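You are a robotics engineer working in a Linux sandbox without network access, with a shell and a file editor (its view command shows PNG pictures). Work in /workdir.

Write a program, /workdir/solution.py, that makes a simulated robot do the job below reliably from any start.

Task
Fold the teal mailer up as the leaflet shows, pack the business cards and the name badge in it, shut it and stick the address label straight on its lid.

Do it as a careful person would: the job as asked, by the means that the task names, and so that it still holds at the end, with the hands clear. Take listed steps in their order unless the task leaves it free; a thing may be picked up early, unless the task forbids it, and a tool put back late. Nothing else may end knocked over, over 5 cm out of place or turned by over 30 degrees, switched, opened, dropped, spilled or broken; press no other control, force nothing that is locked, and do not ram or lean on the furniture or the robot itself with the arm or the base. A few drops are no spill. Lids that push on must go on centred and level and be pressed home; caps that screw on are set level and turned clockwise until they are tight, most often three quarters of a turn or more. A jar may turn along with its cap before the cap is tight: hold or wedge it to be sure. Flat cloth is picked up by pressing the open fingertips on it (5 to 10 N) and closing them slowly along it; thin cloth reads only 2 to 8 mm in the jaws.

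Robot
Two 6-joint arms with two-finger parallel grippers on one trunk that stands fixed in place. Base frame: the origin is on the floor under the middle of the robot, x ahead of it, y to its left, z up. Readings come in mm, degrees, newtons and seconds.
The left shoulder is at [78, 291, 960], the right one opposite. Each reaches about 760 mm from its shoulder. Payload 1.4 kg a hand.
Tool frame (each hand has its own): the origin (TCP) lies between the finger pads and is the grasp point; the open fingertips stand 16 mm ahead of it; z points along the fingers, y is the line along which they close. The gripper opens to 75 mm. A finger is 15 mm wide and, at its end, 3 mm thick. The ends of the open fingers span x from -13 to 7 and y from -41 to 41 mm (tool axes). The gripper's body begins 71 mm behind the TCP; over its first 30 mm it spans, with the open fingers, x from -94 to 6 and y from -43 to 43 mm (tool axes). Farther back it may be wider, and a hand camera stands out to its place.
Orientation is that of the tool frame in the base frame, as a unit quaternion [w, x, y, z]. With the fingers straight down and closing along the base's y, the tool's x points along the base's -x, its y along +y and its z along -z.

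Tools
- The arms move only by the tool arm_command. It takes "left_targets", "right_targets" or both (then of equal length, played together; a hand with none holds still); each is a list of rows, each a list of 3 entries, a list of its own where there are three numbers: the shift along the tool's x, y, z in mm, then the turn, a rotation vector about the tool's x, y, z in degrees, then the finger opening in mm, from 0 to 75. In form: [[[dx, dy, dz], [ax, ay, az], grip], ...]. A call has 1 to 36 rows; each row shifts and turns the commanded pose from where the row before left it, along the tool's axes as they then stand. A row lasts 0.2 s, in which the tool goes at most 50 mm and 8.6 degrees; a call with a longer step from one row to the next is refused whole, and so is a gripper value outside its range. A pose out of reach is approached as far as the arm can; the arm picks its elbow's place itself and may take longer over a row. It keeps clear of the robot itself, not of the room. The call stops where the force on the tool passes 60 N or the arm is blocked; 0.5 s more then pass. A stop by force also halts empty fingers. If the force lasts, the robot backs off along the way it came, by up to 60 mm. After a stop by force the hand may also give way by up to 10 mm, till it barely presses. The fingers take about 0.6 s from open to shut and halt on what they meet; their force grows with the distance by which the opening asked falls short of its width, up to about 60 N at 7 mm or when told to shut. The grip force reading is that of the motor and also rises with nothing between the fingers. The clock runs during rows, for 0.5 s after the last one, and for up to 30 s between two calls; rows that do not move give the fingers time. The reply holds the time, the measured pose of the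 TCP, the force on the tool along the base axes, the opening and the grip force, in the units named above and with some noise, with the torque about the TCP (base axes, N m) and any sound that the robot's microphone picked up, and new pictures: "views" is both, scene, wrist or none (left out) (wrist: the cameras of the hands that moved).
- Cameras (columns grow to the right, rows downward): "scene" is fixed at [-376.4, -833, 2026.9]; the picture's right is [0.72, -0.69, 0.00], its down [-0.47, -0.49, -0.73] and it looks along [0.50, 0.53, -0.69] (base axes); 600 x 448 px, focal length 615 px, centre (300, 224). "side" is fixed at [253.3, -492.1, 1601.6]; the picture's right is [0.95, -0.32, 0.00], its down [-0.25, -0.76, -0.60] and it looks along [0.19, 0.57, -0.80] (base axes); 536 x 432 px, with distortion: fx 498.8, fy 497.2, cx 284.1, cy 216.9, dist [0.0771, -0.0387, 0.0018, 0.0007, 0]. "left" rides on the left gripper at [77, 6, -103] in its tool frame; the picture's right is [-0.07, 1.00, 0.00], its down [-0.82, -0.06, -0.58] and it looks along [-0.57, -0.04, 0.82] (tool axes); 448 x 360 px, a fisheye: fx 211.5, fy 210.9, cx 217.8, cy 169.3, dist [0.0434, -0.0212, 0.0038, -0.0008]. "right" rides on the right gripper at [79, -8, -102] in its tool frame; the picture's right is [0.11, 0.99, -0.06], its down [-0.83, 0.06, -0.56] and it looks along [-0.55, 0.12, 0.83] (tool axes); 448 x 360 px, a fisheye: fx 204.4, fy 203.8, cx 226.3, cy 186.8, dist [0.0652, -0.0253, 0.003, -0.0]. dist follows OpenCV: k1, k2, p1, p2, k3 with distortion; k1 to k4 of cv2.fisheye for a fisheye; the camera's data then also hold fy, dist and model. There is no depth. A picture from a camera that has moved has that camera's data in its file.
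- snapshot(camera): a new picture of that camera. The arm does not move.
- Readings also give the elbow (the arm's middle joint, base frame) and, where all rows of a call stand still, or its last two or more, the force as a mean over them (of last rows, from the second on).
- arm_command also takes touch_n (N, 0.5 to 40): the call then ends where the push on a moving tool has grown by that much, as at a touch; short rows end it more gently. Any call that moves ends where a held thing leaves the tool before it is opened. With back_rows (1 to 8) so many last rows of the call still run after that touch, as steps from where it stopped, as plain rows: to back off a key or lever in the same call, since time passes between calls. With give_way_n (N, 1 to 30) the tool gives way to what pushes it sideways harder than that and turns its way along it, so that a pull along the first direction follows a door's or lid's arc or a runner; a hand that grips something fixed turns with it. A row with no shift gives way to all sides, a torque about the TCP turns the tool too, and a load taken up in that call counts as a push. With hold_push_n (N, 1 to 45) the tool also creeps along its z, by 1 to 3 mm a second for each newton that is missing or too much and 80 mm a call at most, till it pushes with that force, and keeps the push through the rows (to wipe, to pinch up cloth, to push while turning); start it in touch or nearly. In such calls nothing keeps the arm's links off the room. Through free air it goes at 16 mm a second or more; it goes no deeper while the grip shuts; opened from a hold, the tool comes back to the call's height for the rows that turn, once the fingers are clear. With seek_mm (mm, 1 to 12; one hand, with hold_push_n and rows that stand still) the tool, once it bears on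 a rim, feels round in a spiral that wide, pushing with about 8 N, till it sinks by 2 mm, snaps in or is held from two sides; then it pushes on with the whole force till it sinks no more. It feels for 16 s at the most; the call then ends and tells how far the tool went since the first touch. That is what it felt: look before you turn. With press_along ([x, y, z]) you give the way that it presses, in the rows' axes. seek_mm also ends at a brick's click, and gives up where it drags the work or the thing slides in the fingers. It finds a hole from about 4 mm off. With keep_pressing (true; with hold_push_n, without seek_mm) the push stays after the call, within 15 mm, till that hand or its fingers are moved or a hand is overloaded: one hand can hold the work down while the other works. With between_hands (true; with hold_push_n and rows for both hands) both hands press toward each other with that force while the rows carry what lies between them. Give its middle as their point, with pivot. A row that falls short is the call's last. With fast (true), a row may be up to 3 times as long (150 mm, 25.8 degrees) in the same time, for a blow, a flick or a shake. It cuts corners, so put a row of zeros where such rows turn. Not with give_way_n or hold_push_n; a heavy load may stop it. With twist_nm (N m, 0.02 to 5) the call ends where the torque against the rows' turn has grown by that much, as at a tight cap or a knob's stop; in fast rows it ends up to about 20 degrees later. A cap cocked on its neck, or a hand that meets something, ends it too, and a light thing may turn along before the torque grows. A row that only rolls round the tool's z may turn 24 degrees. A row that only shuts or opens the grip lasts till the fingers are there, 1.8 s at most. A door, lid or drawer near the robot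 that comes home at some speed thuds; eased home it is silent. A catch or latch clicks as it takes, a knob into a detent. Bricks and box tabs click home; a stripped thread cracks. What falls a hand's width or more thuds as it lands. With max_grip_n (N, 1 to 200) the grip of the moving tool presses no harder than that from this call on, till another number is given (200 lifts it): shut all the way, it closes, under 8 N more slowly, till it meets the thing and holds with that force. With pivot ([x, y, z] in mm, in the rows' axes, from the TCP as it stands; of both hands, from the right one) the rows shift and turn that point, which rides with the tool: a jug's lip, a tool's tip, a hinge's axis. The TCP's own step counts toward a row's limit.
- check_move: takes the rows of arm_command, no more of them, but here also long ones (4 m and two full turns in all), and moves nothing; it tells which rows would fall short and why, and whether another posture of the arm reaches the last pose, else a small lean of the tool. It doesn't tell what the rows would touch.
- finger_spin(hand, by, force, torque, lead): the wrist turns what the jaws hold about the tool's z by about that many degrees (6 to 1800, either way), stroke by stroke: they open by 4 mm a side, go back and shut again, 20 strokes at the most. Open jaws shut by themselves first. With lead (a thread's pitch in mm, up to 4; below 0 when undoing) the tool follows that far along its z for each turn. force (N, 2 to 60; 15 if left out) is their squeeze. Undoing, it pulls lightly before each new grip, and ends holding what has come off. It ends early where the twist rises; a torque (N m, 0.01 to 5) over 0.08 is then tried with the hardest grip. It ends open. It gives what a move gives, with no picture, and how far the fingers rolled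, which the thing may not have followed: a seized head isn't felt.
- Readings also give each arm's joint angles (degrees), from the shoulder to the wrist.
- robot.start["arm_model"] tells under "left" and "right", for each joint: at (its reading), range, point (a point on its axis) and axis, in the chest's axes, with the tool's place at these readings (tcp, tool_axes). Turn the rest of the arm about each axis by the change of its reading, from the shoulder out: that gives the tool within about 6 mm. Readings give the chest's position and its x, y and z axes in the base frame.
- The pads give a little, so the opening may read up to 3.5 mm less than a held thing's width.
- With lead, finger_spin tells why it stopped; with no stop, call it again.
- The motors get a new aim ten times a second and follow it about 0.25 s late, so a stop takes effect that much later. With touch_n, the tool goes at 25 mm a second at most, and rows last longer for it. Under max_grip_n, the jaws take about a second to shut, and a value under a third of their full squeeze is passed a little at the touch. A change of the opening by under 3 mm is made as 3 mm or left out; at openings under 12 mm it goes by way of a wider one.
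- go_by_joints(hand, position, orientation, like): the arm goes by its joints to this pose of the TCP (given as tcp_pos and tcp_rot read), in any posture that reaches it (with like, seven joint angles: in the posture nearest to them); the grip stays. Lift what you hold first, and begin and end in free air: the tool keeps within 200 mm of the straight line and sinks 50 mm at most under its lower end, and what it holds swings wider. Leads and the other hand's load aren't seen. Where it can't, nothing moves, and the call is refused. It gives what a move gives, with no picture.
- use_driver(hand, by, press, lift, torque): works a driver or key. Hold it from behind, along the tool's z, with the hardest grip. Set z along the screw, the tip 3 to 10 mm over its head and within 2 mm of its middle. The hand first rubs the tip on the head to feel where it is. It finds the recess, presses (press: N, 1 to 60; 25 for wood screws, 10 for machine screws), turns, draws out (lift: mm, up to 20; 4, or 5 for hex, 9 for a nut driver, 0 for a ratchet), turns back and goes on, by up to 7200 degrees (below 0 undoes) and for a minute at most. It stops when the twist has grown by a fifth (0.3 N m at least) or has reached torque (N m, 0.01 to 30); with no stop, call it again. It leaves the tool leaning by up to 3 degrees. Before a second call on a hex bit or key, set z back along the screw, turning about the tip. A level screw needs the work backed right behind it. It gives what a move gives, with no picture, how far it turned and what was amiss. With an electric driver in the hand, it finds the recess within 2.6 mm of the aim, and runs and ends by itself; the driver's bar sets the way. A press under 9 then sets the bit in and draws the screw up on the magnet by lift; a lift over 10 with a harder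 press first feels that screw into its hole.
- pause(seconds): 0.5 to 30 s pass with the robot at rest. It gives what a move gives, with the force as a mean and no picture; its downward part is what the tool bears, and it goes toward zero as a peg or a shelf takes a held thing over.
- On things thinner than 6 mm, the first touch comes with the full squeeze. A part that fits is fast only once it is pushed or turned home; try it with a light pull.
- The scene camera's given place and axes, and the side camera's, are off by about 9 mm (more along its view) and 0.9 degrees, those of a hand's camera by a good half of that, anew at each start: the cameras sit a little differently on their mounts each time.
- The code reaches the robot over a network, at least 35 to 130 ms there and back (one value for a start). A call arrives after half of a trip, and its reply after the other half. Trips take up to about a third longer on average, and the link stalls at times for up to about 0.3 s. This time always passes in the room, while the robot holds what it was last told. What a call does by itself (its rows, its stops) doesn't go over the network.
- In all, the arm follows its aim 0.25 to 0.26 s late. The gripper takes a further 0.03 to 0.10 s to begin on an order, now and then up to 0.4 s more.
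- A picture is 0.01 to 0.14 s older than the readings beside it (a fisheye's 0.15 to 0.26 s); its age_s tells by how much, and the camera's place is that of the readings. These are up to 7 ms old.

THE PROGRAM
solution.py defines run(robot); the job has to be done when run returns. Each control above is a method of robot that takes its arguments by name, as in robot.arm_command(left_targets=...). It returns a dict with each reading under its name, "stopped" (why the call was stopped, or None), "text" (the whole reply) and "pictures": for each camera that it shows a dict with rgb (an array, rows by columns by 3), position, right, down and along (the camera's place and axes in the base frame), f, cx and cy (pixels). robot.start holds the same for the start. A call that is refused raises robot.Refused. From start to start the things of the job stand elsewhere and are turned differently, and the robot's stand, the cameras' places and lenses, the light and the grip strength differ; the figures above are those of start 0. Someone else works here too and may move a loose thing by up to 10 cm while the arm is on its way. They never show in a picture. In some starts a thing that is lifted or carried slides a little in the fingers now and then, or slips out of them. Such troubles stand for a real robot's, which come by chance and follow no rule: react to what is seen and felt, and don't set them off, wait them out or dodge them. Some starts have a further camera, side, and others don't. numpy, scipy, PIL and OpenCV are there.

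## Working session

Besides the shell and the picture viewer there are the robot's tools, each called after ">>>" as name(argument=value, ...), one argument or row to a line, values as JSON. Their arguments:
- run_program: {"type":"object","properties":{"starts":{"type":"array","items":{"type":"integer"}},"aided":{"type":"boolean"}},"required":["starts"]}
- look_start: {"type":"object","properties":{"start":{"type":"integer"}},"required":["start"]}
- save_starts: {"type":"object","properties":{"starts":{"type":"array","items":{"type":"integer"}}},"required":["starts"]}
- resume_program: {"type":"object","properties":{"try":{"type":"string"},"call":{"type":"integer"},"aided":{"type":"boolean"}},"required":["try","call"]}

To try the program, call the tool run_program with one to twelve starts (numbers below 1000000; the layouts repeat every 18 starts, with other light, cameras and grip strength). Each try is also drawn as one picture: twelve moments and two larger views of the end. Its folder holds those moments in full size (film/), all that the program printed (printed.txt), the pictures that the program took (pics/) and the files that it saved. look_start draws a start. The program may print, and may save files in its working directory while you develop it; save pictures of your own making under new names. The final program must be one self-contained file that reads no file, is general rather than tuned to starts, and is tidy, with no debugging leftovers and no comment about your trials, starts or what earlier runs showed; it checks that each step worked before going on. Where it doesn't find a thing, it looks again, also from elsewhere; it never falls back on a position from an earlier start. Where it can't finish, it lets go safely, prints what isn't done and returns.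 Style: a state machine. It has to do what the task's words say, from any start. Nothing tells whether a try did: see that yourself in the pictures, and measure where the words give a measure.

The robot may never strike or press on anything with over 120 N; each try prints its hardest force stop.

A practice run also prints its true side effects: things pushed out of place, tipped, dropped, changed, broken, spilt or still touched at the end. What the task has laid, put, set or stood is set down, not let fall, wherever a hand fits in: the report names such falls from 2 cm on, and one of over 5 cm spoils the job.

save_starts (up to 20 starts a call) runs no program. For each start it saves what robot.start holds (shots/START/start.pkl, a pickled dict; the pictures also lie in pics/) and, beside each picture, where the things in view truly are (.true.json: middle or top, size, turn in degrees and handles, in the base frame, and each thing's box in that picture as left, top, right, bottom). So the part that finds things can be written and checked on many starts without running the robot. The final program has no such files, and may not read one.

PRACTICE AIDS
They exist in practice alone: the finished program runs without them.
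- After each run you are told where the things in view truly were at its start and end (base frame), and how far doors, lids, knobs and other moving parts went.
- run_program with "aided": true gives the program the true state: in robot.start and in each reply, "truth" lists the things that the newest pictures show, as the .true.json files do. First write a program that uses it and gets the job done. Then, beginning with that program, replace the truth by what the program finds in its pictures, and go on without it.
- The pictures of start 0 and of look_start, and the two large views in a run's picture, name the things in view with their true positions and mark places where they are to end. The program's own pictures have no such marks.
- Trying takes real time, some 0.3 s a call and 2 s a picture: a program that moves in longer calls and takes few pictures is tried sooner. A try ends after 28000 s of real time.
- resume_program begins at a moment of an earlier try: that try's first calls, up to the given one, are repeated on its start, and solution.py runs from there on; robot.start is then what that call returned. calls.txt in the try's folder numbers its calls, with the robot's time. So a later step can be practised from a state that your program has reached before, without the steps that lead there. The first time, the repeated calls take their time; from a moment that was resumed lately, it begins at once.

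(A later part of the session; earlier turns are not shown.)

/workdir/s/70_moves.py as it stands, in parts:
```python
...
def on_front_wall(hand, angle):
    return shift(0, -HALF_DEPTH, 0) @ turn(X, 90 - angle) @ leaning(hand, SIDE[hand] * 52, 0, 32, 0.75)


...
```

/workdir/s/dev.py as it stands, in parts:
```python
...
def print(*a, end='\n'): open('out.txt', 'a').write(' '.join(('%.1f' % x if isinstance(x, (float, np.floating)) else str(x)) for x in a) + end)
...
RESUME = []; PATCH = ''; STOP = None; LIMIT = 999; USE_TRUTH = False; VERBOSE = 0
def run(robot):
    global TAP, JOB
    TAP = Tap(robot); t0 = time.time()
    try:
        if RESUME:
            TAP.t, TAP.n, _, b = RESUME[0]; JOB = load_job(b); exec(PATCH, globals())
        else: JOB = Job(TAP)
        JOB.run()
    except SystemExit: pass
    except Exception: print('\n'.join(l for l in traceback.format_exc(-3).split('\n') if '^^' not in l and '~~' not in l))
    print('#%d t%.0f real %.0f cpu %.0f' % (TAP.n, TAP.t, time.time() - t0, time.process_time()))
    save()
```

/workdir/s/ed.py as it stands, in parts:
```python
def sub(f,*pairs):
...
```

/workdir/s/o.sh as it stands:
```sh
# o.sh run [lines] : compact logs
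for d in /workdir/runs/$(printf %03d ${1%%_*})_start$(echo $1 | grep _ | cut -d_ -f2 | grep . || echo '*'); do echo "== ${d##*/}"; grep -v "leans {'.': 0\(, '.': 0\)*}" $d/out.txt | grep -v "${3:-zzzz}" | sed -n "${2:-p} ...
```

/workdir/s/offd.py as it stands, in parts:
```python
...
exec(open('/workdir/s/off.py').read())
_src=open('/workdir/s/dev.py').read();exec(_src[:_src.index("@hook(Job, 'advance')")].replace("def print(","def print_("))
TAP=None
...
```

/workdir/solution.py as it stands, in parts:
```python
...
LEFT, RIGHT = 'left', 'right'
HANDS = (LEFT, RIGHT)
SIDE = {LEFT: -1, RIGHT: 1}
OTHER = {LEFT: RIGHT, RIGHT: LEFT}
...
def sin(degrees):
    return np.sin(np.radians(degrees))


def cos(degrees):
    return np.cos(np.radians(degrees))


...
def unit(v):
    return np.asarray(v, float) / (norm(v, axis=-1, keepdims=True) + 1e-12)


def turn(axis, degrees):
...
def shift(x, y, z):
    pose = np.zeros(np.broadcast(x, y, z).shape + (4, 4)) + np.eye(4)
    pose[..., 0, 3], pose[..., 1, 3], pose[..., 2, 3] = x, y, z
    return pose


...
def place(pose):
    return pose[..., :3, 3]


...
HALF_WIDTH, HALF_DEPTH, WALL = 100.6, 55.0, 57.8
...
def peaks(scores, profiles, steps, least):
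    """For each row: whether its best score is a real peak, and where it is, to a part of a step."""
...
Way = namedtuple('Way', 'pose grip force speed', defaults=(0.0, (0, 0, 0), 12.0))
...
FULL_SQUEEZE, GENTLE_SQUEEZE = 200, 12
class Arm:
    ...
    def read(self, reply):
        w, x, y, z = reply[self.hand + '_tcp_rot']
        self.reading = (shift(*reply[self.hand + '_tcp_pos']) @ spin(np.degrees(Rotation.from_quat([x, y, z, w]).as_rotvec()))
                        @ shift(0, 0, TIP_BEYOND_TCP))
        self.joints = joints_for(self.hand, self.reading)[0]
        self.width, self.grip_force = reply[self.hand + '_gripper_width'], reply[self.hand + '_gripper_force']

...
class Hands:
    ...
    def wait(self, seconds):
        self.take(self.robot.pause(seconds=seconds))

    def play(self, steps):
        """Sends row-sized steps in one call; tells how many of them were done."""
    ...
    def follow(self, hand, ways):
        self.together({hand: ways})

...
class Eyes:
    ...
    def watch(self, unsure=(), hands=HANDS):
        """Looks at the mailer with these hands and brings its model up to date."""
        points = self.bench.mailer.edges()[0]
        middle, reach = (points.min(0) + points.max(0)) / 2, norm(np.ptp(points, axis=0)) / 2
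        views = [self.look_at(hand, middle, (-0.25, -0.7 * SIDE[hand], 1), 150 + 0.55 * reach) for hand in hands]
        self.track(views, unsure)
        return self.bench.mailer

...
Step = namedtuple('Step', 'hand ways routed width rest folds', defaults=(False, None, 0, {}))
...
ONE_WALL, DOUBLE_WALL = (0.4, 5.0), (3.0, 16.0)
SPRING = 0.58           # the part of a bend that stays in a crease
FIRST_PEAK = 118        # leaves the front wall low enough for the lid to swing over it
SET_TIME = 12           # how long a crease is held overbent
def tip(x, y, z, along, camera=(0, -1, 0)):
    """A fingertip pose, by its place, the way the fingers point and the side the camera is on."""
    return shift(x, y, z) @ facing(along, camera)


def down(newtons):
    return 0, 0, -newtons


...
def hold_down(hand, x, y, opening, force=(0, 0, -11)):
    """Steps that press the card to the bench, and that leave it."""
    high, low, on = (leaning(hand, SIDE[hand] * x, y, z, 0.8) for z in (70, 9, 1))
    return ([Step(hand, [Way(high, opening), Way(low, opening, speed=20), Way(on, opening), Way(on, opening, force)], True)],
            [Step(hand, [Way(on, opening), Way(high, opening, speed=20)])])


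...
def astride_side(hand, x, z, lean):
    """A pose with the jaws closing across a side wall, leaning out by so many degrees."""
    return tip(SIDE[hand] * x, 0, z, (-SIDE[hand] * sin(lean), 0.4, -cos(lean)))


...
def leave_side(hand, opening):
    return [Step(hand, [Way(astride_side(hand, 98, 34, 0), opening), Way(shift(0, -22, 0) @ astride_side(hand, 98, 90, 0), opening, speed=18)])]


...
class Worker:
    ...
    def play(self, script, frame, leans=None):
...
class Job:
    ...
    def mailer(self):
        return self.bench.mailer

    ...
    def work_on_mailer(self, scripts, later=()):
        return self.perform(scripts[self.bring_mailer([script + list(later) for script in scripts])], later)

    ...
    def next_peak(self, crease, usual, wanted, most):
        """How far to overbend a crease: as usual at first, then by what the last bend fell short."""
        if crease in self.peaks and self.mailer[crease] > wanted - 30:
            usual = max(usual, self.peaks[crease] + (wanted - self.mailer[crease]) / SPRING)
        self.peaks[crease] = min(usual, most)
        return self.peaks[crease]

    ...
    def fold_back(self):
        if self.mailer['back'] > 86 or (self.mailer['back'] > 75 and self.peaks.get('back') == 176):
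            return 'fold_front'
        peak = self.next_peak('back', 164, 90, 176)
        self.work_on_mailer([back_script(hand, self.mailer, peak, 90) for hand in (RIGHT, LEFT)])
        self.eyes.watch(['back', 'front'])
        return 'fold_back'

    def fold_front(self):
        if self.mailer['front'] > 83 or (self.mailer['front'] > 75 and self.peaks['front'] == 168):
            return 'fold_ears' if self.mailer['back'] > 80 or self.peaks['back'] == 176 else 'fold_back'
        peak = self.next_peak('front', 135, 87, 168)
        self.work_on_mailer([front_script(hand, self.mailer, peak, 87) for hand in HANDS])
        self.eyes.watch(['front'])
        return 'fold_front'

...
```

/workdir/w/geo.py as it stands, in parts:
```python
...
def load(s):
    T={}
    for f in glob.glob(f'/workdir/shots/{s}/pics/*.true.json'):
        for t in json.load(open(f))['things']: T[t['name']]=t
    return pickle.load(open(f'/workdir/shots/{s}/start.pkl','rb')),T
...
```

>>> resume_program(
  try="074_start16",
  call=386,
  aided=true,
)

```text
start 16: the program ran to its end; ended at 958 s after 89 calls; force stops 0; side effects: none; picture: runs/075_start16/film.png
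truly, at the start (base frame, mm): teal mailer middle [382.0, -102.0, 749.0], turned -94.0 degrees; business cards middle [408.0, -388.0, 757.0], turned -72.0 degrees; teal mailer inside top [386.0, -102.0, 750.0], turned -94.0 degrees; name badge middle [514.0, -302.0, 756.0], turned -98.0 degrees; address label middle [452.0, 235.0, 823.0], turned -63.0 degrees; teal mailer left front ear middle [309.0, 27.0, 749.0], turned to -0.0 degrees (shut 90.0, open 0.0); teal mailer right wall top middle [370.0, -262.0, 749.0], turned to 0.0 degrees (shut 90.0, open 0.0); teal mailer right inner wall middle [368.0, -293.0, 749.0], turned to 0.0 degrees (shut 90.0, open 0.0); teal mailer right front ear middle [291.0, -218.0, 749.0], turned to -0.0 degrees (shut 90.0, open 0.0); teal mailer right outer wall middle [373.0, -231.0, 749.0], turned to 0.0 degrees (shut 90.0, open 0.0); teal mailer front wall middle [299.0, -95.0, 749.0], turned to 0.0 degrees (shut 90.0, open 0.0); teal mailer left outer wall middle [392.0, 28.0, 749.0], turned to 0.0 degrees (shut 90.0, open 0.0); teal mailer left wall top middle [394.0, 59.0, 749.0], turned to 0.0 degrees (shut 90.0, open 0.0); teal mailer right back ear middle [456.0, -230.0, 749.0], turned to 0.0 degrees (shut 90.0, open 0.0); teal mailer left inner wall middle [397.0, 90.0, 749.0], turned to 0.0 degrees (shut 90.0, open 0.0); teal mailer left back ear middle [474.0, 14.0, 749.0], turned to 0.0 degrees (shut 90.0, open 0.0)
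truly, at the end (base frame, mm): teal mailer middle [393.0, -4.0, 749.0], turned -83.0 degrees; business cards middle [537.0, -432.0, 757.0], turned -15.0 degrees; teal mailer inside top [397.0, -3.0, 750.0], turned -83.0 degrees; name badge middle [581.0, -342.0, 756.0], turned 176.0 degrees; address label middle [452.0, 235.0, 823.0], turned -63.0 degrees; teal mailer tuck flap middle [424.0, 0.0, 938.0], turned to 0.9 degrees (shut 90.0, open 0.0); teal mailer right lid wing middle [454.0, -112.0, 862.0], turned to -6.9 degrees (shut 90.0, open 0.0); teal mailer left lid wing middle [430.0, 115.0, 862.0], turned to -11.3 degrees (shut 90.0, open 0.0); teal mailer lid middle [439.0, 1.0, 860.0], turned to 11.1 degrees (shut 90.0, open 0.0); teal mailer right wall top middle [404.0, -102.0, 807.0], turned to 94.7 degrees (shut 90.0, open 0.0); teal mailer right outer wall middle [405.0, -104.0, 778.0], turned to 89.6 degrees (shut 90.0, open 0.0); teal mailer right inner wall middle [404.0, -99.0, 778.0], turned to 84.6 degrees (shut 90.0, open 0.0); teal mailer right back ear middle [435.0, -98.0, 777.0], turned to 89.5 degrees (shut 90.0, open 0.0); teal mailer left wall top middle [381.0, 94.0, 807.0], turned to 96.6 degrees (shut 90.0, open 0.0); teal mailer right front ear middle [373.0, -105.0, 777.0], turned to 89.5 degrees (shut 90.0, open 0.0); teal mailer back wall middle [448.0, 3.0, 778.0], turned to 89.1 degrees (shut 90.0, open 0.0)
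truly, parts that move: teal mailer left front ear turns from 90 (shut) to 0 (open) degrees: -0 at the start, -6.4 to 144.4 on the way, 89.5 at the end; teal mailer right wall top turns from 90 (shut) to 0 (open) degrees: 0 at the start, -0.2 to 96.2 on the way, 94.7 at the end; teal mailer right inner wall turns from 90 (shut) to 0 (open) degrees: 0 at the start, 0 to 106.6 on the way, 84.6 at the end; teal mailer right front ear turns from 90 (shut) to 0 (open) degrees: -0 at the start, -6.4 to 152.1 on the way, 89.5 at the end; teal mailer right outer wall turns from 90 (shut) to 0 (open) degrees: 0 at the start, 0 to 90.5 on the way, 89.6 at the end; teal mailer front wall turns from 90 (shut) to 0 (open) degrees: 0 at the start, 0 to 143 on the way, 89.1 at the end; teal mailer left outer wall turns from 90 (shut) to 0 (open) degrees: 0 at the start, 0 to 90.6 on the way, 89.6 at the end; teal mailer left wall top turns from 90 (shut) to 0 (open) degrees: 0 at the start, -0.2 to 103.4 on the way, 96.6 at the end
```

```bash
cd /workdir/s && sh o.sh 75_16 | grep -v "^ *site" | tr '\n' '|' | cut -c1-4000
```

```text
== 075_start16|#386 t867 fold_sides| .391 l e0,1,0 w1.4 M0,1/0/0 | .394 l e-3,-2,-2 w1.4 M-5,-8/-2/1 | .397 l e0,0,1 w26.4 M-5,-8/-2/0 | T 391,2,748/-82 fr=87 ba=87 LID=14 lfe=86 lbe=93 rfe=90 rbe=90 rw=-7 ro=90 rt=95 ri=84| leans {'r': -6, 'l': -12}| .406 r e1,0,1 w1.5 M0,0/0/0 | .409 r e1,0,1 w1.5 M0,0/0/0 | .412 l e0,-1,0 w0.0 M0,0/0/0 | .415 r e1,1,0 w1.5 M5,-1/0/19 | .418 l e-1,0,0 w0.0 M5,0/0/19 | .421 r e3,-1,1 w1.5 M2,-1/0/0 lo=34 lt=7 li=6| .424 l e-3,2,-1 w0.0 M2,-1/0/0 lo=58 lt=6 li=6| .427 l e-15,13,-2 w50.2 M16,4/-3/0 fr=90 lfe=90 lw=-11 lo=90 lt=6| .430 l e-26,20,6 w49.6 M17,6/-4/0 lfe=97 lbe=99 lw=-11 lo=91 lt=8| .433 l e-46,22,20 w49.0 M20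,7/-5/0 lw=-11 lo=65 lt=53 li=5| .436 l e6,12,9 w38.1 M9,0/-2/0 lfe=92 lw=-11 lo=90 lt=103 li=28| .439 l e8,7,5 w25.2 M9,0/-1/0 lfe=91 lw=-11 lo=90 lt=103 li=43| .442 l e8,7,5 w25.2 M9,0/-1/0 lfe=91 lw=-11 lt=103 li=43| .445 r e3,2,3 w26.5 M8,0/-1/0 lfe=90 lw=-11 lt=103 li=43| .448 r e0,2,3 w26.5 M8,0/-1/0 lfe=90 lw=-11 lt=103 li=43| .451 r e0,1,3 w26.5 M8,0/-1/0 lfe=90 lw=-11 lt=103 li=43| .454 l e8,5,6 w9.0 M7,-1/-1/1 lfe=90 lbe=89 lw=-11 lt=79| .457 l e19,4,2 w7.7 M4,0/0/0 lfe=90 lbe=90 lw=-11 lt=80 li=100| .460 l e32,5,2 w9.2 M8,4/0/0 lfe=90 lbe=90 lw=-11| !#461 heard: click, click| .463 l e39,5,1 w11.1 M8,4/0/0 lfe=90 lbe=90 lw=-11 lt=96 li=85| .466 l e44,6,1 w12.8 M8,4/0/0 lfe=90 lbe=90 lw=-11 lt=97 li=84| .471 l e0,0,1 w31.3 M-3,-1/0/0 lfe=90 lbe=90 lw=-11 lt=97 li=84| T 396,2,748/-83 lw=-11 lo=90 lt=97 li=93|#475 t958 fold_sides|#475 t958 real 132 cpu 4|
```

```bash
cd /workdir/s && sh o.sh 74_5 | grep -v "^ *site" | sed -n '8,45p' | tr '\n' '|' | cut -c1-2000; echo; sh o.sh 74_10 | grep -v "^ *site" | sed -n '14,85p' | tr '\n' '|' | cut -c1-3000; echo; sed -n '/^FINGER_SPH/,$p' 20_arm.py
```

```text
#174 t314 lay_out_blank|#174 t314 lift_lid| T 383,23,756/-106 ba=34 rw=-8|#196 t365 lift_lid|#196 t365 fold_back| leans {'l': 0, 'r': 6}| .201 l e-2,1,2 w60.2 M-1,0/0/0 | .207 r e-11,3,15 w0.0 M-1,1/0/0 fr=56 LID=31 rw=-5| .210 r e-2,-2,-1 w0.0 M-1,1/0/0 ba=86 LID=15 rw=-5| .212 l e0,0,1 w60.2 M0,1/0/0 LID=15 rw=-5| T 384,23,757/-106 fr=56 ba=86 LID=15|#216 t421 fold_back|#216 t421 fold_front| T 405,17,757/-112 fr=68|#231 t462 fold_front| T 435,2,757/-121 |#244 t504 fold_front| T 466,-21,757/-132 |#257 t547 fold_front| T 493,-51,757/-144 |#270 t592 fold_front| leans {'l': 6, 'r': 0}| T 514,-88,757/-157 |#284 t636 fold_front| T 390,4,757/-90 ba=82| T 429,-2,757/-102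 |#309 t710 fold_front| T 467,-16,756/-113 |#325 t759 fold_front| T 501,-34,756/-124 |#340 t807 fold_front| T 534,-62,757/-136 |Not finished: stopped at the step "fold_front".|#355 t850 real 765 cpu 32|

#220 t410 lay_out_blank|#220 t410 lift_lid| easiest 1 0.0 0| ~#224 business cards [ 663 -305 769] 1 0|lift_lid: the business cards moved|#227 t424 lift_lid| T 351,-3,762/-87 | T 344,-17,762/-84 ba=35 lw=-8|#252 t482 lift_lid|#252 t482 fold_back| leans {'r': 0, 'l': 6}| .255 l e0,0,2 w59.6 M1,1/0/0 | .260 r e-5,-6,8 w0.0 M1,2/0/0 fr=41 LID=37| .263 r e-1,0,2 w0.0 M1,2/1/0 ba=86 LID=20| .265 l e2,0,1 w59.9 M2,2/1/0 ba=86 LID=20| T 346,-19,762/-84 fr=55 ba=86 LID=20|#269 t536 fold_back|#269 t536 fold_front| leans {'r': 12}| T 396,-3,762/-90 | T 398,0,762/-91 fr=75|#292 t599 fold_front| T 402,0,762/-91 fr=83|#307 t644 fold_front|#307 t644 fold_ears| T 409,23,763/-98 | leans {'r': 0, 'l': -6}| T 412,20,762/-99 ba=81 lfe=77 lbe=78|#336 t731 fold_ears| leans {'r': 0, 'l': -6}| T 413,19,762/-99 lfe=99 lbe=98|#353 t799 fold_ears| T 411,0,762/-82 | leans {'r': -6, 'l': 0}| T 412,2,762/-81 LID=16 rfe=92 rbe=79 rw=60|#382 t886 fold_ears| leans {'r': -6, 'l': 0}| T 410,3,762/-81 ba=70 rfe=87 rbe=99 rw=68|#397 t930 fold_ears|#397 t930 fold_sides| .401 r e1,1,3 w59.9 M-1,2/0/0 | .406 l e2,2,1 w0.0 M-1,2/0/0 LID=28| .409 l e1,0,-2 w0.0 M-1,2/-1/0 LID=20| .411 r e-2,1,1 w59.9 M-3,2/-1/0 LID=20| T 412,6,762/-81 ba=87 LID=20|#415 t980 fold_sides| leans {'r': -18, 'l': -12}| .418 l e2,1,1 w1.5 M0,2/0/0 | .422 r e-1,-1,-1 w0.0 M-1,3/1/0 | .424 l e1,-2,0 w1.5 M-4,-3/1/16 fr=80 ba=83 lo=6| .426 r e0,0,-1 w0.0 M-5,-2/1/15 fr=80 ba=83 lo=6| .428 l e0,0,0 w1.5 M-2,2/1/0 fr=89 ro=34 rt=7 ri=6| .431 r e-15,21,24 w30.7 M-9,20/4/0 rfe=116 rbe=94 rt=-4 ri=116| .433 l e1,-1,0 w26.6 M-11,19/4/0 ba=63 rfe=112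 rbe=93 rt=0 ri=114| .435 l e1,0,0 w26.6 M-12,19/4/0 ba=63 LID=16 rfe=111 rbe=93 rt=3 ri=113| .437 r e-21,20,22 w20.0 M-14,20/3/0 ba=63 LID=16 rfe=94 rbe=90 rt=6 ri=118|fold_sides: the right hand does not hold what it should|#437 t1013 fold_sides| T 427,61,762/-85 ba=64 LID=16 rfe=92 rbe=84 ro=52 rt=13 ri=68| .447 r e0,0,2 w59.9 M0,0/0/0 | .452 l e0,1,0 w0.0 M41,-65/35/0 rw=65| .455 l e0,-1,-1 w0.0 M41,-65/35/0 ba=65 rw=65| .457 r e-2,1,1 w59.9 M41,-65/35/0 ba=65 rw=65| T 365,15,762/-51 |#461 t1074 fold_sides| leans {'r': -6, 'l': 18}| .467 l e1,-1,0 w1.5 M-1,-2/0/0 | .472 r e-1,0,-1 w0.0 M0,-2/0/0 | .474 l e0,-3,-1 w1.5 M-1,-2/0/0 fr=89| .477 r e17,17,21 w24.4 M-9,6/3/0 fr=88 rfe=105 rbe=93 rt=17 ri=68| .479 l e0,0,1 w26.3 M-76,16/0/0 rbe=93 ro=57 rt=12 ri=68| .481 l e0,-2,2 w26.3 M-76,16/0/0 rbe=93 ro=57 rt=12 ri=68|

FINGER_SPHERES = np.array([(2, 1, -4, 4), (-2, 2, -13, 7), (-16, 3, -25, 8), (-1, 3, -26, 8),
                           (-28, 6, -38, 10), (-4, 6, -41, 10), (-42, 12, -54, 14),
                           (-8, 13, -61, 15), (-62, 14, -66, 13), (-83, 14, -70, 13)], float)
HAND_SPHERES = np.array([(-44, 0, z, 30) for z in (-116, -150, -185)]
                        + [(x, y, -89, 15) for x in (-80, -43, -6) for y in (-36, 0, 36)]
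                        + [(-78, 0, -111, 16), (5, 0, -138, 9), (40, 0, -138, 9), (86, 0, -136, 20)], float)
LINK_SPHERES = {3: np.array([(-45, 0, 66, 42), (-65, 0, 66, 42), (0, 0, 0, 48), (-50, 0, 20, 36)], float),
                2: np.array([(0, 0, z, 42) for z in (0, 50, 100, 150, 200)], float)}
UPPER_ARM_SPHERES = np.array([(0, 0, z, 48) for z in (-30, 20, 80, 140, 200)], float)
TRUNK_BLOCKS = ((shift(25, 0, 868), (145, 445, 30)), (shift(0, 0, 600), (70, 70, 260)),
                (shift(-60, 0, 1300), (45, 45, 420)))

# An arm's errors: joint zeros, base shift, base tilt, sag, play, and its camera's mount.
ZEROS, BASE, TILT, SAG, PLAY, MOUNT = (slice(a, b) for a, b in itertools.pairwise((0, 6, 9, 11, 15, 17, 23)))
ERROR_MEAN = np.r_[np.zeros(9), 0, -0.9, 0.02, 0.02, 0.3, 0.3, 0.13, 0.1, np.zeros(6)]
ERROR_SPREAD = np.r_[0.5, 0.5, 0.5, 1.5, 1.5, 3, 5, 3, 2.5, 0.35, 0.45, 0.02, 0.03, 0.08, 0.12, 0.1, 0.07,
                     3, 3, 5.5, 0.35, 0.35, 0.35]


def link_frames(hand, joints):
    """Frames of the six links and, last, of the fingertips: (..., 7, 4, 4)."""
    q, s = np.moveaxis(np.asarray(joints, float), -1, 0), SIDE[hand]
    steps = (shift(*SHOULDER[hand]) @ turn(Z, s * q[0]), shift(LINKS[0], 0, 0) @ turn(Y, q[1]),
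             shift(0, 0, LINKS[1]) @ turn(Y, q[2] - ELBOW_BEND),
             shift(0, 0, LINKS[2]) @ turn(Y, q[3] + ELBOW_BEND),
             shift(0, 0, LINKS[3]) @ turn(X, s * (q[4] - 90)), turn(Z, s * q[5]),
             shift(TIP_ASIDE, 0, TIP_AHEAD))
    return np.stack(list(itertools.accumulate(steps, np.matmul)), -3)


def tip_pose(hand, joints):
    return link_frames(hand, joints)[..., 6, :, :]


def joints_for(hand, pose):
    """Joint angles for a fingertip pose, and their margin to the limits (below 0: out of reach)."""
    wrist = place(pose @ shift(-TIP_ASIDE, 0, -TIP_AHEAD)) - SHOULDER[hand]
    heading = atan(wrist[..., 1], wrist[..., 0])
    local = turn(Z, -heading) @ pose
    pitch = atan(local[..., 0, 2], local[..., 2, 2]) % 360
    swing = -np.degrees(np.arcsin(np.clip(local[..., 1, 2], -1, 1)))
    roll = atan(local[..., 1, 0], local[..., 1, 1])
    out = np.hypot(wrist[..., 0], wrist[..., 1]) - LINKS[0] - LINKS[3] * sin(pitch)
    up = wrist[..., 2] - LINKS[3] * cos(pitch)
    span = np.hypot(out, up)
    cosine = (span ** 2 - LINKS[1] ** 2 - LINKS[2] ** 2) / (2 * LINKS[1] * LINKS[2])
    elbow = np.degrees(np.arccos(np.clip(cosine, -1, 1)))
    lift = atan(out, up) - atan(LINKS[2] * sin(elbow), LINKS[1] + LINKS[2] * cos(elbow))
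    s = SIDE[hand]
    joints = np.stack([s * heading, lift, elbow + ELBOW_BEND, pitch - lift - elbow - ELBOW_BEND,
                       90 + s * swing, s * roll], -1)
    margin = np.minimum(joints - JOINT_LOW, JOINT_HIGH - joints).min(-1)
    return joints, margin - np.maximum(span - LINKS[1] - LINKS[2], 0)


def joint_torques(hand, frames, point, force):
    """Torques (N m) about the joints' axes of a force that acts at a point."""
    s = SIDE[hand]
    axes = np.stack([frames[..., j, :3, axis] for j, axis in enumerate(JOINT_AXIS)], -2)
    moments = np.cross(point[..., None, :] - frames[..., :6, :3, 3], np.asarray(force)[..., None, :])
    return (axes * moments).sum(-1) * [s, 1, 1, 1, s, s] / 1000


def true_tip_pose(hand, joints, errors):
    """Where the fingertips really are when the motors read these angles."""
    frames = link_frames(hand, joints)
    load = sum(joint_torques(hand, frames, place(frames[..., link, :, :] @ shift(*at)), -9.81 * kg * UP)
               * (np.arange(6) <= link) for link, kg, at in MASSES)
    bent = joints + errors[ZEROS]
    bent[..., 1:5] += errors[SAG] * load[..., 1:5]
    bent[..., 3:5] += errors[PLAY] * np.tanh(load[..., 3:5] / 0.1)
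    base = shift(*SHOULDER[hand] + errors[BASE]) @ spin(np.r_[errors[TILT], 0]) @ shift(*-SHOULDER[hand])
    return base @ tip_pose(hand, bent)


def body_spheres(hand, joints, grip, upper_arm=False):
    """Centres (..., n, 3) and radii (n) of the spheres that cover an arm, fingers first."""
    frames = link_frames(hand, joints)
    tip, half = frames[..., 6, :, :], np.asarray(grip) / 2
    parts = [(tip @ shift(0, half, 0), FINGER_SPHERES), (tip @ shift(0, -half, 0), FINGER_SPHERES * [1, -1, 1, 1]),
             (tip, HAND_SPHERES)] + [(frames[..., link, :, :], balls) for link, balls in LINK_SPHERES.items()]
    if upper_arm:
        parts.append((frames[..., 1, :, :], UPPER_ARM_SPHERES))
    return (np.concatenate([carry(frame, balls[:, :3]) for frame, balls in parts], -2),
            np.concatenate([balls[:, 3] for _, balls in parts]))


def sphere_gap(first, second):
    """The least gap between two sets of spheres."""
    (a, a_radii), (b, b_radii) = first, second
    squares = (a * a).sum(-1)[..., None] + (b * b).sum(-1)[..., None, :] - 2 * a @ np.swapaxes(b, -1, -2)
    return (np.sqrt(np.maximum(squares, 0)) - a_radii[:, None] - b_radii).min((-1, -2))
```

```bash
cd /workdir/s && cat ed.py && cat > /tmp/e1.py <<'EOF'
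from ed import sub
sub('70', '''Step = namedtuple…ONE_WALL, DOUBLE''', '''Step = namedtuple('Step', 'hand ways routed width rest folds firm', defaults=(False, None, 0, {}, False))
Step.__doc__ = """Part of a script. routed: the first waypoint is reached on a planned way. width: the
opening that has to be read after it. rest: seconds to wait then. folds: the creases' new angles.
firm: the hand pushes on till it has really reached the last waypoint."""
''',
'''FIRST_PEAK = 118        # leaves the front wall low enough for the lid to swing over it''', '''FIRST_PEAK = 118        # as far as a wrist can twist the front wall''',
'''def front_script…def lift_lid_script''', '''def front_script(hand, mailer, peak):
    """A fingertip bends the front wall over, while the other hand holds the blank in line with it."""
    def at(angle, above=0.0):
        wall = shift(SIDE[hand] * 26, -HALF_DEPTH, above) @ turn(X, -angle)
        return Way(tip(*place(wall @ shift(0, -42, -4)), (-SIDE[hand] * 0.55, 0.3, -1), (SIDE[hand], 0, 0)), 0,
                   np.interp(angle, (75, 118, 150), (0, 2.6, 3.2)) * wall[:3, 2], 10)

    hold, leave = hold_down(OTHER[hand], 0, 75, 60, (0, -1.5, -22))
    start = mailer['front'] - 28
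    return hold + [Step(hand, [at(start, 55)] + [at(a) for a in np.linspace(start, peak, 10)], True, rest=SET_TIME, firm=True),
                   Step(hand, [at(a) for a in np.linspace(peak, 58, 6)] + [at(58, 50)], folds={'front': SPRING * peak})] + leave


def under_flap(hand, angle, x=60, above=0.0, radius=188):
    s, ahead = SIDE[hand], np.interp(angle, (60, 90), (0.45, 0.1))
    return tip(s * x, HALF_DEPTH + radius * cos(angle) + 8 * sin(min(angle, 90)), radius * sin(angle) - 20 * max(cos(angle), 0) + above,
               (-s * 0.7, ahead, -np.interp(angle, (8, 20, 28, 52), (0.6, 0.15, 0.25, 0.6))), (-s * ahead, -0.7, 0))


''',
'''def back_script…def ear_steps''', '''def back_script(hand, mailer, peak=None):
    """A fingertip tips the lid forward; with a peak it then slides down to the back wall and bends that over."""
    def at(angle, radius=188, push=0.0, x=60):
        return Way(under_flap(hand, angle, x, 0, radius), 0, down(push), 20 - 3 * push)

    hold, leave = hold_down(OTHER[hand], 192, 5, 66, down(18))
    start = max(mailer['back'] + 0.7 * mailer['lid'] - 10, 9)
    tipping = [at(start, x=135)] + [at(a) for a in np.linspace(start, 102, 7)]
    away = [at(80, 175), at(65), at(65, x=135)]
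    if peak is None:
        return hold + [Step(hand, tipping + away, True, folds={'back': 88})] + leave
    return hold + [Step(hand, tipping + [at(112, 135, 0.5), at(124, 82, 1.6), at(137, 57, 2.6), at(peak, 50, 3.2)], True, rest=SET_TIME, firm=True),
                   Step(hand, [at(138, 56, 1.5), at(120, 80), at(100, 130)] + away, folds={'back': SPRING * peak})] + leave


''', '''SPRING = 0.58 ''', '''SPRING = 0.6  ''')
sub('60', '''    def let_go(self''', '''    def press_on(self, hand):
        """Leads a pushing hand on by what it lags behind its aim."""
        arm = self[hand]
        goal, push = arm.aim.pose, unit(arm.aim.force)
        for _ in range(3):
            lag = min(place(goal - arm.pose) @ push, 12)
            if lag < 1.2:
                return
            self.follow(hand, [arm.aim._replace(pose=shift(*lag * push) @ arm.aim.pose, speed=5)])

    def let_go(self''')
sub('74', '''            if step.width and''', '''            if step.firm:
                self.hands.press_on(step.hand)
            if step.width and''')
sub('80', '''            return 'lift_lid'
        facing''', '''            return 'fold_front'
        facing''', '''            self.peaks['front'] = FIRST_PEAK
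''', '',
'''    def lift_lid(self):''', '''    def fold_front(self):
        if self.mailer['front'] > 84 or self.peaks.get('front') == 165:
            return 'lift_lid'
        peak = self.next_peak('front', 149, 89, 165)
        self.work_on_mailer([front_script(hand, self.mailer, peak) for hand in HANDS])
        self.eyes.watch(['front'])
        return 'fold_front'

    def lift_lid(self):''',
'''    def fold_back(self):…    def fold_ears''', '''    def fold_back(self):
        if self.mailer['back'] > 90 or (self.mailer['back'] > 75 and self.peaks.get('back') == 165):
            return 'fold_ears'
        peak = self.next_peak('back', 153, 95, 165)
        self.work_on_mailer([back_script(hand, self.mailer, peak) for hand in (RIGHT, LEFT)])
        self.eyes.watch(['back', 'lid', 'front'])
        return 'fold_back'

''', '''back_script(hand, self.mailer, 112, 90)''', '''back_script(hand, self.mailer)''', "< 84.5 and", "< 83.5 and")
sub('70', '''def lever_steps(hand):''', '''def wipe_steps(hand):
    """The jaws close lightly on the doubled side wall and slip down it, which draws its tabs into their slots."""
    return [Step(hand, [Way(astride_side(hand, 98, 31, 2), speed=8)] * 6, width=DOUBLE_WALL)] + [
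        Step(hand, [Way(astride_side(hand, 98, z, 0), 0, down(push), 8)]) for z, push in ((22, 10), (14, 16), (8, 22), (5, 28))]


def lever_steps(hand):''')
sub('80', '''        for step in lever_steps(hand):
            home''', '''        arm.squeeze = 10
        for step in wipe_steps(hand):
            home''', '''        self.hands.wait(6)
''', '''        self.hands.wait(6)
        self.hands.follow(hand, [Way(arm.pose)])
''', '''        self.worker.play(leave_side(hand''', '''        arm.squeeze = FULL_SQUEEZE
        self.worker.play(leave_side(hand''', "lever_steps(hand)[:4])", "wipe_steps(hand))")
EOF
python3 /tmp/e1.py 2>&1 || (cp /tmp/e1.py ./e1.py && python3 e1.py)
cat > mk.sh <<'EOF'
# mk.sh "python settings" [rundir call]...
cd /workdir/s; cat [0-9]*.py dev.py > ../solution.py; echo "$1" >> ../solution.py; shift
while [ -n "$1" ]; do python3 -c "
import pickle,glob
S=pickle.load(open(glob.glob('/workdir/runs/$1')[0]+'/states.pkl','rb'))[0];print('RESUME +=',[[s for s in S if s[1]==$2][0]])" >> ../solution.py; shift 2; done
python3 -m pyflakes ../solution.py 2>/dev/null | grep -v "redefinition\|imported but" | head; python3 -c "import ast;ast.parse(open('/workdir/solution.py').read())"
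EOF
python3 - <<'EOF'
s=open('/workdir/s/dev.py').read()
s=s.replace("b = RESUME[0];","b = min(RESUME, key=lambda r: abs(r[0] - robot.start['time_s']));")
open('/workdir/s/dev.py','w').write(s)
EOF
sh o.sh 74_5 '1,9p'; grep -n "press_on" [0-9]*.py
```

```text
def sub(f,*pairs):
    import glob
    f=glob.glob('/workdir/s/'+f+'*.py')[0];s=open(f).read()
    for a,b in zip(pairs[::2],pairs[1::2]):
        if '…' in a:
            p,q=a.split('…');assert s.count(p)==1,(f,s.count(p),p);i=s.index(p);j=s.index(q,i+len(p));s=s[:i]+b+s[j:]
        else: assert s.count(a)==1,(f,s.count(a),a);s=s.replace(a,b)
    open(f,'w').write(s)
Traceback (most recent call last):
  File "/tmp/e1.py", line 1, in <module>
    from ed import sub
ModuleNotFoundError: No module named 'ed'
== 074_start5
#0 t0 survey
 M 420,38,757/-95 edge [379.4 477.7 755.4] -9.7
#146 t228 lay_out_blank
 site 0 [390.7 1.6 756.5] -99.8 6.7 
 T 389,1,757/-102 
#159 t264 lay_out_blank
 site 0 [389.2 0.7 756.5] -101.6 0.0 [ 0 2 4 6 8 10 12 14]
 T 389,4,756/-101 fr=68
#174 t314 lay_out_blank
60_motion.py:178:    def press_on(self, hand):
74_worker.py:82:                self.hands.press_on(step.hand)
```

```bash
cd /workdir/s && rm e1.py; sh mk.sh "USE_TRUTH=True;VERBOSE=('fold_front','fold_back','fold_sides');STOP='pack';PATIENCE=5" 074_start5 174 074_start13 276
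```

```text
(no output)
```

>>> resume_program(
  try="074_start5",
  call=174,
  aided=true,
)

```text
start 5: the program ran to its end; ended at 951 s after 294 calls; force stops 0; side effects: none; picture: runs/076_start5/film.png
truly, at the start (base frame, mm): teal mailer middle [428.0, 38.0, 754.0], turned -95.0 degrees; business cards middle [471.0, -292.0, 762.0], turned 172.0 degrees; teal mailer inside top [432.0, 38.0, 755.0], turned -95.0 degrees; name badge middle [328.0, -326.0, 761.0], turned 157.0 degrees; address label middle [622.0, 307.0, 828.0], turned -91.0 degrees; teal mailer right front ear middle [334.0, -76.0, 754.0], turned to -0.0 degrees (shut 90.0, open 0.0); teal mailer right inner wall middle [410.0, -153.0, 754.0], turned to 0.0 degrees (shut 90.0, open 0.0); teal mailer right wall top middle [413.0, -122.0, 754.0], turned to 0.0 degrees (shut 90.0, open 0.0); teal mailer right outer wall middle [416.0, -91.0, 754.0], turned to 0.0 degrees (shut 90.0, open 0.0); teal mailer front wall middle [345.0, 46.0, 754.0], turned to 0.0 degrees (shut 90.0, open 0.0); teal mailer right back ear middle [498.0, -92.0, 754.0], turned to 0.0 degrees (shut 90.0, open 0.0); teal mailer back wall middle [512.0, 30.0, 754.0], turned to -0.0 degrees (shut 90.0, open 0.0); teal mailer right lid wing middle [585.0, -91.0, 754.0], turned to 0.0 degrees (shut 90.0, open 0.0); teal mailer left front ear middle [358.0, 168.0, 754.0], turned to -0.0 degrees (shut 90.0, open 0.0); teal mailer left inner wall middle [446.0, 229.0, 754.0], turned to 0.0 degrees (shut 90.0, open 0.0); teal mailer lid middle [594.0, 22.0, 754.0], turned to -0.0 degrees (shut 90.0, open 0.0)
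truly, at the end (base frame, mm): teal mailer middle [414.0, 59.0, 754.0], turned -87.0 degrees; business cards middle [549.0, -350.0, 762.0], turned 175.0 degrees; teal mailer inside top [418.0, 59.0, 755.0], turned -87.0 degrees; name badge middle [328.0, -326.0, 761.0], turned 157.0 degrees; address label middle [622.0, 307.0, 828.0], turned -91.0 degrees; teal mailer tuck flap middle [489.0, 63.0, 944.0], turned to 1.5 degrees (shut 90.0, open 0.0); teal mailer left lid wing middle [475.0, 177.0, 867.0], turned to 1.1 degrees (shut 90.0, open 0.0); teal mailer lid middle [482.0, 63.0, 865.0], turned to 1.4 degrees (shut 90.0, open 0.0); teal mailer right lid wing middle [490.0, -51.0, 866.0], turned to -5.8 degrees (shut 90.0, open 0.0); teal mailer left back ear middle [443.0, 158.0, 784.0], turned to 94.4 degrees (shut 90.0, open 0.0); teal mailer right inner wall middle [420.0, -52.0, 816.0], turned to 64.5 degrees (shut 90.0, open 0.0); teal mailer left front ear middle [374.0, 157.0, 784.0], turned to 87.0 degrees (shut 90.0, open 0.0); teal mailer left outer wall middle [407.0, 189.0, 754.0], turned to 0.0 degrees (shut 90.0, open 0.0); teal mailer left wall top middle [405.0, 220.0, 754.0], turned to -0.2 degrees (shut 90.0, open 0.0); teal mailer back wall middle [473.0, 62.0, 783.0], turned to 82.8 degrees (shut 90.0, open 0.0); teal mailer front wall middle [356.0, 56.0, 782.0], turned to 82.8 degrees (shut 90.0, open 0.0)
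truly, parts that move: teal mailer right front ear turns from 90 (shut) to 0 (open) degrees: -0 at the start, -27.7 to 153.3 on the way, 90.5 at the end; teal mailer right inner wall turns from 90 (shut) to 0 (open) degrees: 0 at the start, 0 to 115.5 on the way, 64.5 at the end; teal mailer right wall top turns from 90 (shut) to 0 (open) degrees: 0 at the start, -0.1 to 70.1 on the way, 38.3 at the end; teal mailer right outer wall turns from 90 (shut) to 0 (open) degrees: 0 at the start, 0 to 90.8 on the way, 51 at the end; teal mailer front wall turns from 90 (shut) to 0 (open) degrees: 0 at the start, 0 to 149.4 on the way, 82.8 at the end; teal mailer right back ear turns from 90 (shut) to 0 (open) degrees: 0 at the start, -4.7 to 141.7 on the way, 84.4 at the end; teal mailer back wall turns from 90 (shut) to 0 (open) degrees: -0 at the start, -0 to 141.4 on the way, 82.8 at the end; teal mailer right lid wing turns from 90 (shut) to 0 (open) degrees: 0 at the start, -25.8 to 0.1 on the way, -5.8 at the end
```

```bash
cd /workdir/s; cat > l.sh <<'EOF'
sh /workdir/s/o.sh $1 | grep -v "^ *site\|easiest" | sed -n "${2:-p}" | tr '\n' '|' | sed 's/ *| */|/g' | cut -c1-${3:-4500}; echo
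EOF
sh l.sh 76_5
```

```text
== 076_start5|#174 t314 lay_out_blank|#174 t314 fold_front|.178 r e2,-9,-5 w59.8 M0,-1/0/0|.184 l e-1,-4,4 w0.0 M0,-1/0/0 fr=149 lfe=-26 rfe=-26|.187 l e0,0,0 w0.0 M0,-1/0/0 lfe=-13|.189 r e0,-2,1 w60.2 M-3,0/0/0 lfe=-13 rfe=-13|T 389,7,756/-102 fr=89 lfe=-13 rfe=-13|#193 t358 fold_front|#193 t358 lift_lid|T 372,26,761/-98 ba=32 rw=-7|#213 t406 lift_lid|#213 t406 fold_back|.216 l e-1,-2,0 w65.9 M2,-17/1/0|.221 r e6,-8,-15 w0.0 M0,-67/-13/0 ba=69|.224 r e-2,-2,-2 w0.0 M-1,-71/-14/0 ba=39|.226 l e2,1,1 w65.9 M0,-71/-14/0 ba=39|T 302,36,756/-112 ba=39|#230 t452 fold_back|.234 l e0,0,-1 w1.3 M0,-1/0/0|.236 l e0,-1,-1 w1.3 M-1,98/22/3|.238 l e0,0,1 w26.2 M-1,99/22/0|T 395,0,756/-90 fr=85|.245 l e-1,-1,1 w65.9 M1,0/0/0|.251 r e-4,14,5 w0.0 M0,-1/0/0 ba=141|.254 r e-2,-1,-2 w0.0 M0,-6/-2/0 ba=82|.256 l e2,-1,1 w65.9 M2,-5/-1/0 ba=82|T 390,-2,757/-91 ba=82|#260 t518 fold_back|.263 l e-2,-1,1 w65.9 M1,1/0/0|.268 r e-1,7,-2 w0.0 M-3,-32/-9/0 ba=100|.271 r e-2,-2,-4 w0.0 M-5,-37/-11/0 ba=82|.273 l e2,0,1 w65.9 M-4,-36/-11/0 ba=82|T 355,3,757/-101|#277 t561 fold_back|#277 t561 fold_ears|T 389,-23,757/-105|T 387,-22,756/-106 ba=76 lfe=88 lbe=95|#303 t646 fold_ears|T 436,-1,756/-90|T 435,-2,757/-90 ba=62 rfe=91 rbe=84|#331 t729 fold_ears|#331 t729 fold_sides|.334 l e-1,0,1 w65.9 M0,0/0/0|.339 r e-2,-4,-5 w0.0 M0,0/0/0 ba=83|.341 l e2,-1,0 w65.9 M2,1/1/0|T 437,-4,756/-89 ba=83|#345 t755 fold_sides|.348 l e1,-1,-2 w1.3 M0,-1/0/0|.352 r e1,1,1 w0.0 M0,-2/0/0|.354 l e-1,-2,-3 w1.3 M-5,-5/0/16 fr=80 ba=79 lo=6|.356 r e-2,-3,-1 w0.0 M-5,-5/0/16 fr=80 ba=79 lo=6|.358 l e-2,-2,-3 w1.3 M-3,-2/0/0 ro=34 rt=7 ri=6|.361 r e-4,1,1 w25.6 M-3,-2/0/0 rbe=89 rt=61|.363 l e0,0,-2 w26.2 M-3,-2/0/0 rbe=89 rt=62|.365 l e1,-1,-1 w26.2 M-3,-2/0/0 rbe=89 rt=62|.367 r e-3,-3,-1 w6.1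 M-4,-6/0/2 rbe=90 rt=64 ri=116|.369 r e-4,-6,1 w6.1 M-2,-5/0/0 rbe=90 rt=65 ri=115|.371 r e4,-22,-13 w6.1 M5,-17/0/0 rbe=90 rt=70 ri=110|.373 r e4,-23,-9 w6.1 M5,-17/0/0 rbe=90 rt=70 ri=110|.375 r e7,-28,-12 w6.1 M5,-17/0/0 rbe=90 rt=70 ri=110|.380 r e-3,-4,-2 w24.0 M11,-86/8/64 fr=80 rbe=89 ro=86 rt=43 ri=79|T 335,5,754/-86 fr=80 ba=75 ro=52 rt=38 ri=64|#384 t813 fold_sides|.387 l e1,0,-1 w1.3 M9,-1/0/0 ba=69|.389 l e0,-2,-2 w1.3 M18,56/-4/2 ba=69|.391 l e1,0,-2 w26.2 M18,56/-4/0|T 391,-9,756/-90 ba=70|.399 l e-2,0,1 w65.9 M1,0/0/0|.403 r e-2,-2,-2 w0.0 M1,0/0/0|.405 l e1,0,1 w65.9 M2,1/0/0|T 392,-11,756/-90 ba=83|#409 t858 fold_sides|.416 r e1,0,1 w74.6 M0,0/0/0|.419 r e-2,-1,-1 w59.2 M0,0/0/0|.421 r e-4,0,-3 w54.1 M0,0/0/0|aside business cards [ 545 -350 773.4] -1.2 55.2|.424 r e0,0,-1 w54.1 M0,0/0/0|.426 r e-5,1,-4 w54.1 M0,0/0/0|.428 r e-4,3,-3 w69.1 M0,0/0/0|.431 l e1,2,1 w1.6 M0,1/0/0|.436 r e-2,-2,0 w0.0 M-1,2/1/0|.438 l e1,0,0 w1.6 M1,-1/0/0 fr=89|.441 r e4,17,31 w24.3 M-18,12/5/0 fr=89 rfe=107 rbe=93 rt=41 ri=64|.443 l e1,-1,-1 w25.6 M-34,15/8/0 rbe=91 rt=40 ri=64|.445 l e1,0,0 w25.6 M-34,15/8/0 rbe=91 rt=40 ri=64|.447 r e-3,1,3 w0.0 M-71,11/3/0 ro=52 rt=38 ri=64|fold_sides: the right hand does not hold what it should|#447 t913 fold_sides|T 403,60,757/-87|.457 l e-2,1,1 w65.9 M0,1/0/0|.462 r e-4,-3,-2 w0.0 M0,1/0/0|.464 l e1,0,2 w65.9 M1,2/0/0|T 406,59,756/-87|Not finished: stopped at the step "fold_sides".|#468 t951 real 777 cpu 18|
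```

```bash
cd /workdir/s && cat > /tmp/e.py <<'EOF'
from ed import sub
sub('70', '''def back_script…def ear_steps''', '''def back_script(hand, mailer, peak=None):
    """A fingertip tips the lid forward; with a peak it then slides down to the back wall and bends that over."""
    def at(angle, radius=188, push=0.0, x=60):
        return Way(under_flap(hand, angle, x, 0, radius), 0, (0, -min(push, 0.8), -push), 20 - 2 * push)

    hold, leave = hold_down(OTHER[hand], 192, 5, 60, down(14))
    start = max(mailer['back'] + 0.7 * mailer['lid'] - 10, 9)
    tipping = [at(start, x=135)] + [at(a) for a in np.linspace(start, 104, 7)]
    away = [at(80), at(65), at(65, x=135)]
    if peak is None:
        return hold + [Step(hand, tipping + away, True, folds={'back': 88})] + leave
    bending = [at(120, 188, 0.4), at(136, 188, 0.6), at(137, 125, 1.2), at(141, 88, 2.4), at(peak, 76, 4)]
    return hold + [Step(hand, tipping + bending, True, rest=SET_TIME, firm=True),
                   Step(hand, [at(138, 85, 1.2), at(120, 110, 0.4), at(100, 150)] + away, folds={'back': SPRING * peak})] + leave


''', '''def wipe_steps…def lever_steps''', '',
'''Way(rolled @ upright, speed=7)''', '''Way(rolled @ on_front_wall(other, 76), speed=7)''',
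'''Way(upright, speed=6), Way(upright, force=down(5))]''', '''Way(upright, speed=6), Way(upright, force=down(9))]''',
'''def lever_steps…def leave_side''', '''def squeeze_step(hand, opening):
    pose = astride_side(hand, 98, 28, 2)
    return Step(hand, [Way(pose, opening, speed=8)] * 3 + [Way(pose)] * 5, width=DOUBLE_WALL)


def lever_steps(hand):
    """The jaws lean on the doubled side wall more and more, which shears its tabs into their slots."""
    return [Step(hand, [Way(astride_side(hand, 98 + 1.3 * lean, 28, -lean), 0, down(min(0.55 * lean, 15)), 8)])
            for lean in (13, 20, 26, 31, 35, 39, 43, 47)]


''')
sub('80', '''        arm.squeeze = 10
        for step in wipe_steps(hand):''', '''        for _ in range(4):
            self.worker.play([squeeze_step(hand, min(arm.width + 3.5, 20))], self.mailer.pose, leans)
            if arm.width < 6.8:
                break
        for step in lever_steps(hand):''', '''        self.hands.follow(hand, [Way(arm.pose)])
''', '', '''        arm.squeeze = FULL_SQUEEZE
        self.worker.play(leave_side''', '''        self.worker.play(leave_side''', "wipe_steps(hand))", "lever_steps(hand)[:3])",
"if self.mailer['back'] > 90 or", "if self.mailer['back'] > 87 or", "'back', 153, 95, 165", "'back', 152, 92, 165")
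EOF
PYTHONPATH=. python3 /tmp/e.py; sh mk.sh "USE_TRUTH=True;VERBOSE=('fold_back','fold_sides');STOP='pack';PATIENCE=5" 076_start5 213 074_start13 276
```

```text
(no output)
```

>>> resume_program(
  try="076_start5",
  call=213,
  aided=true,
)

```text
start 5: the program ran to its end; ended at 842 s after 199 calls; force stops 0; side effects: none; picture: runs/077_start5/film.png
truly, at the start (base frame, mm): teal mailer middle [428.0, 38.0, 754.0], turned -95.0 degrees; business cards middle [471.0, -292.0, 762.0], turned 172.0 degrees; teal mailer inside top [432.0, 38.0, 755.0], turned -95.0 degrees; name badge middle [328.0, -326.0, 761.0], turned 157.0 degrees; address label middle [622.0, 307.0, 828.0], turned -91.0 degrees; teal mailer right front ear middle [334.0, -76.0, 754.0], turned to -0.0 degrees (shut 90.0, open 0.0); teal mailer right inner wall middle [410.0, -153.0, 754.0], turned to 0.0 degrees (shut 90.0, open 0.0); teal mailer right wall top middle [413.0, -122.0, 754.0], turned to 0.0 degrees (shut 90.0, open 0.0); teal mailer right outer wall middle [416.0, -91.0, 754.0], turned to 0.0 degrees (shut 90.0, open 0.0); teal mailer front wall middle [345.0, 46.0, 754.0], turned to 0.0 degrees (shut 90.0, open 0.0); teal mailer right back ear middle [498.0, -92.0, 754.0], turned to 0.0 degrees (shut 90.0, open 0.0); teal mailer back wall middle [512.0, 30.0, 754.0], turned to -0.0 degrees (shut 90.0, open 0.0); teal mailer right lid wing middle [585.0, -91.0, 754.0], turned to 0.0 degrees (shut 90.0, open 0.0); teal mailer left front ear middle [358.0, 168.0, 754.0], turned to -0.0 degrees (shut 90.0, open 0.0); teal mailer left inner wall middle [446.0, 229.0, 754.0], turned to 0.0 degrees (shut 90.0, open 0.0); teal mailer lid middle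 [594.0, 22.0, 754.0], turned to -0.0 degrees (shut 90.0, open 0.0)
truly, at the end (base frame, mm): teal mailer middle [432.0, -4.0, 754.0], turned -80.0 degrees; business cards middle [471.0, -292.0, 762.0], turned 172.0 degrees; teal mailer inside top [436.0, -3.0, 755.0], turned -80.0 degrees; name badge middle [328.0, -326.0, 761.0], turned 157.0 degrees; address label middle [622.0, 307.0, 828.0], turned -91.0 degrees; teal mailer tuck flap middle [481.0, 5.0, 945.0], turned to 1.1 degrees (shut 90.0, open 0.0); teal mailer left lid wing middle [464.0, 118.0, 867.0], turned to 0.0 degrees (shut 90.0, open 0.0); teal mailer lid middle [485.0, 6.0, 866.0], turned to 3.1 degrees (shut 90.0, open 0.0); teal mailer right lid wing middle [508.0, -106.0, 867.0], turned to -6.1 degrees (shut 90.0, open 0.0); teal mailer left wall top middle [414.0, 94.0, 812.0], turned to 88.7 degrees (shut 90.0, open 0.0); teal mailer left back ear middle [445.0, 99.0, 782.0], turned to 89.5 degrees (shut 90.0, open 0.0); teal mailer right wall top middle [450.0, -101.0, 812.0], turned to 87.8 degrees (shut 90.0, open 0.0); teal mailer left inner wall middle [415.0, 91.0, 784.0], turned to 91.7 degrees (shut 90.0, open 0.0); teal mailer left outer wall middle [414.0, 96.0, 783.0], turned to 89.6 degrees (shut 90.0, open 0.0); teal mailer left front ear middle [384.0, 88.0, 782.0], turned to 89.5 degrees (shut 90.0, open 0.0); teal mailer back wall middle [487.0, 6.0, 783.0], turned to 89.3 degrees (shut 90.0, open 0.0)
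truly, parts that move: teal mailer right front ear turns from 90 (shut) to 0 (open) degrees: -0 at the start, -27.7 to 148.2 on the way, 89.5 at the end; teal mailer right inner wall turns from 90 (shut) to 0 (open) degrees: 0 at the start, 0 to 104.1 on the way, 92.5 at the end; teal mailer right wall top turns from 90 (shut) to 0 (open) degrees: 0 at the start, 0 to 102.9 on the way, 87.8 at the end; teal mailer right outer wall turns from 90 (shut) to 0 (open) degrees: 0 at the start, 0 to 90.5 on the way, 89.6 at the end; teal mailer front wall turns from 90 (shut) to 0 (open) degrees: 0 at the start, 0 to 149.4 on the way, 89.3 at the end; teal mailer right back ear turns from 90 (shut) to 0 (open) degrees: 0 at the start, -19.8 to 154.4 on the way, 89.5 at the end; teal mailer back wall turns from 90 (shut) to 0 (open) degrees: -0 at the start, -0 to 149.6 on the way, 89.3 at the end; teal mailer right lid wing turns from 90 (shut) to 0 (open) degrees: 0 at the start, -25.8 to 0.1 on the way, -6.1 at the end
```

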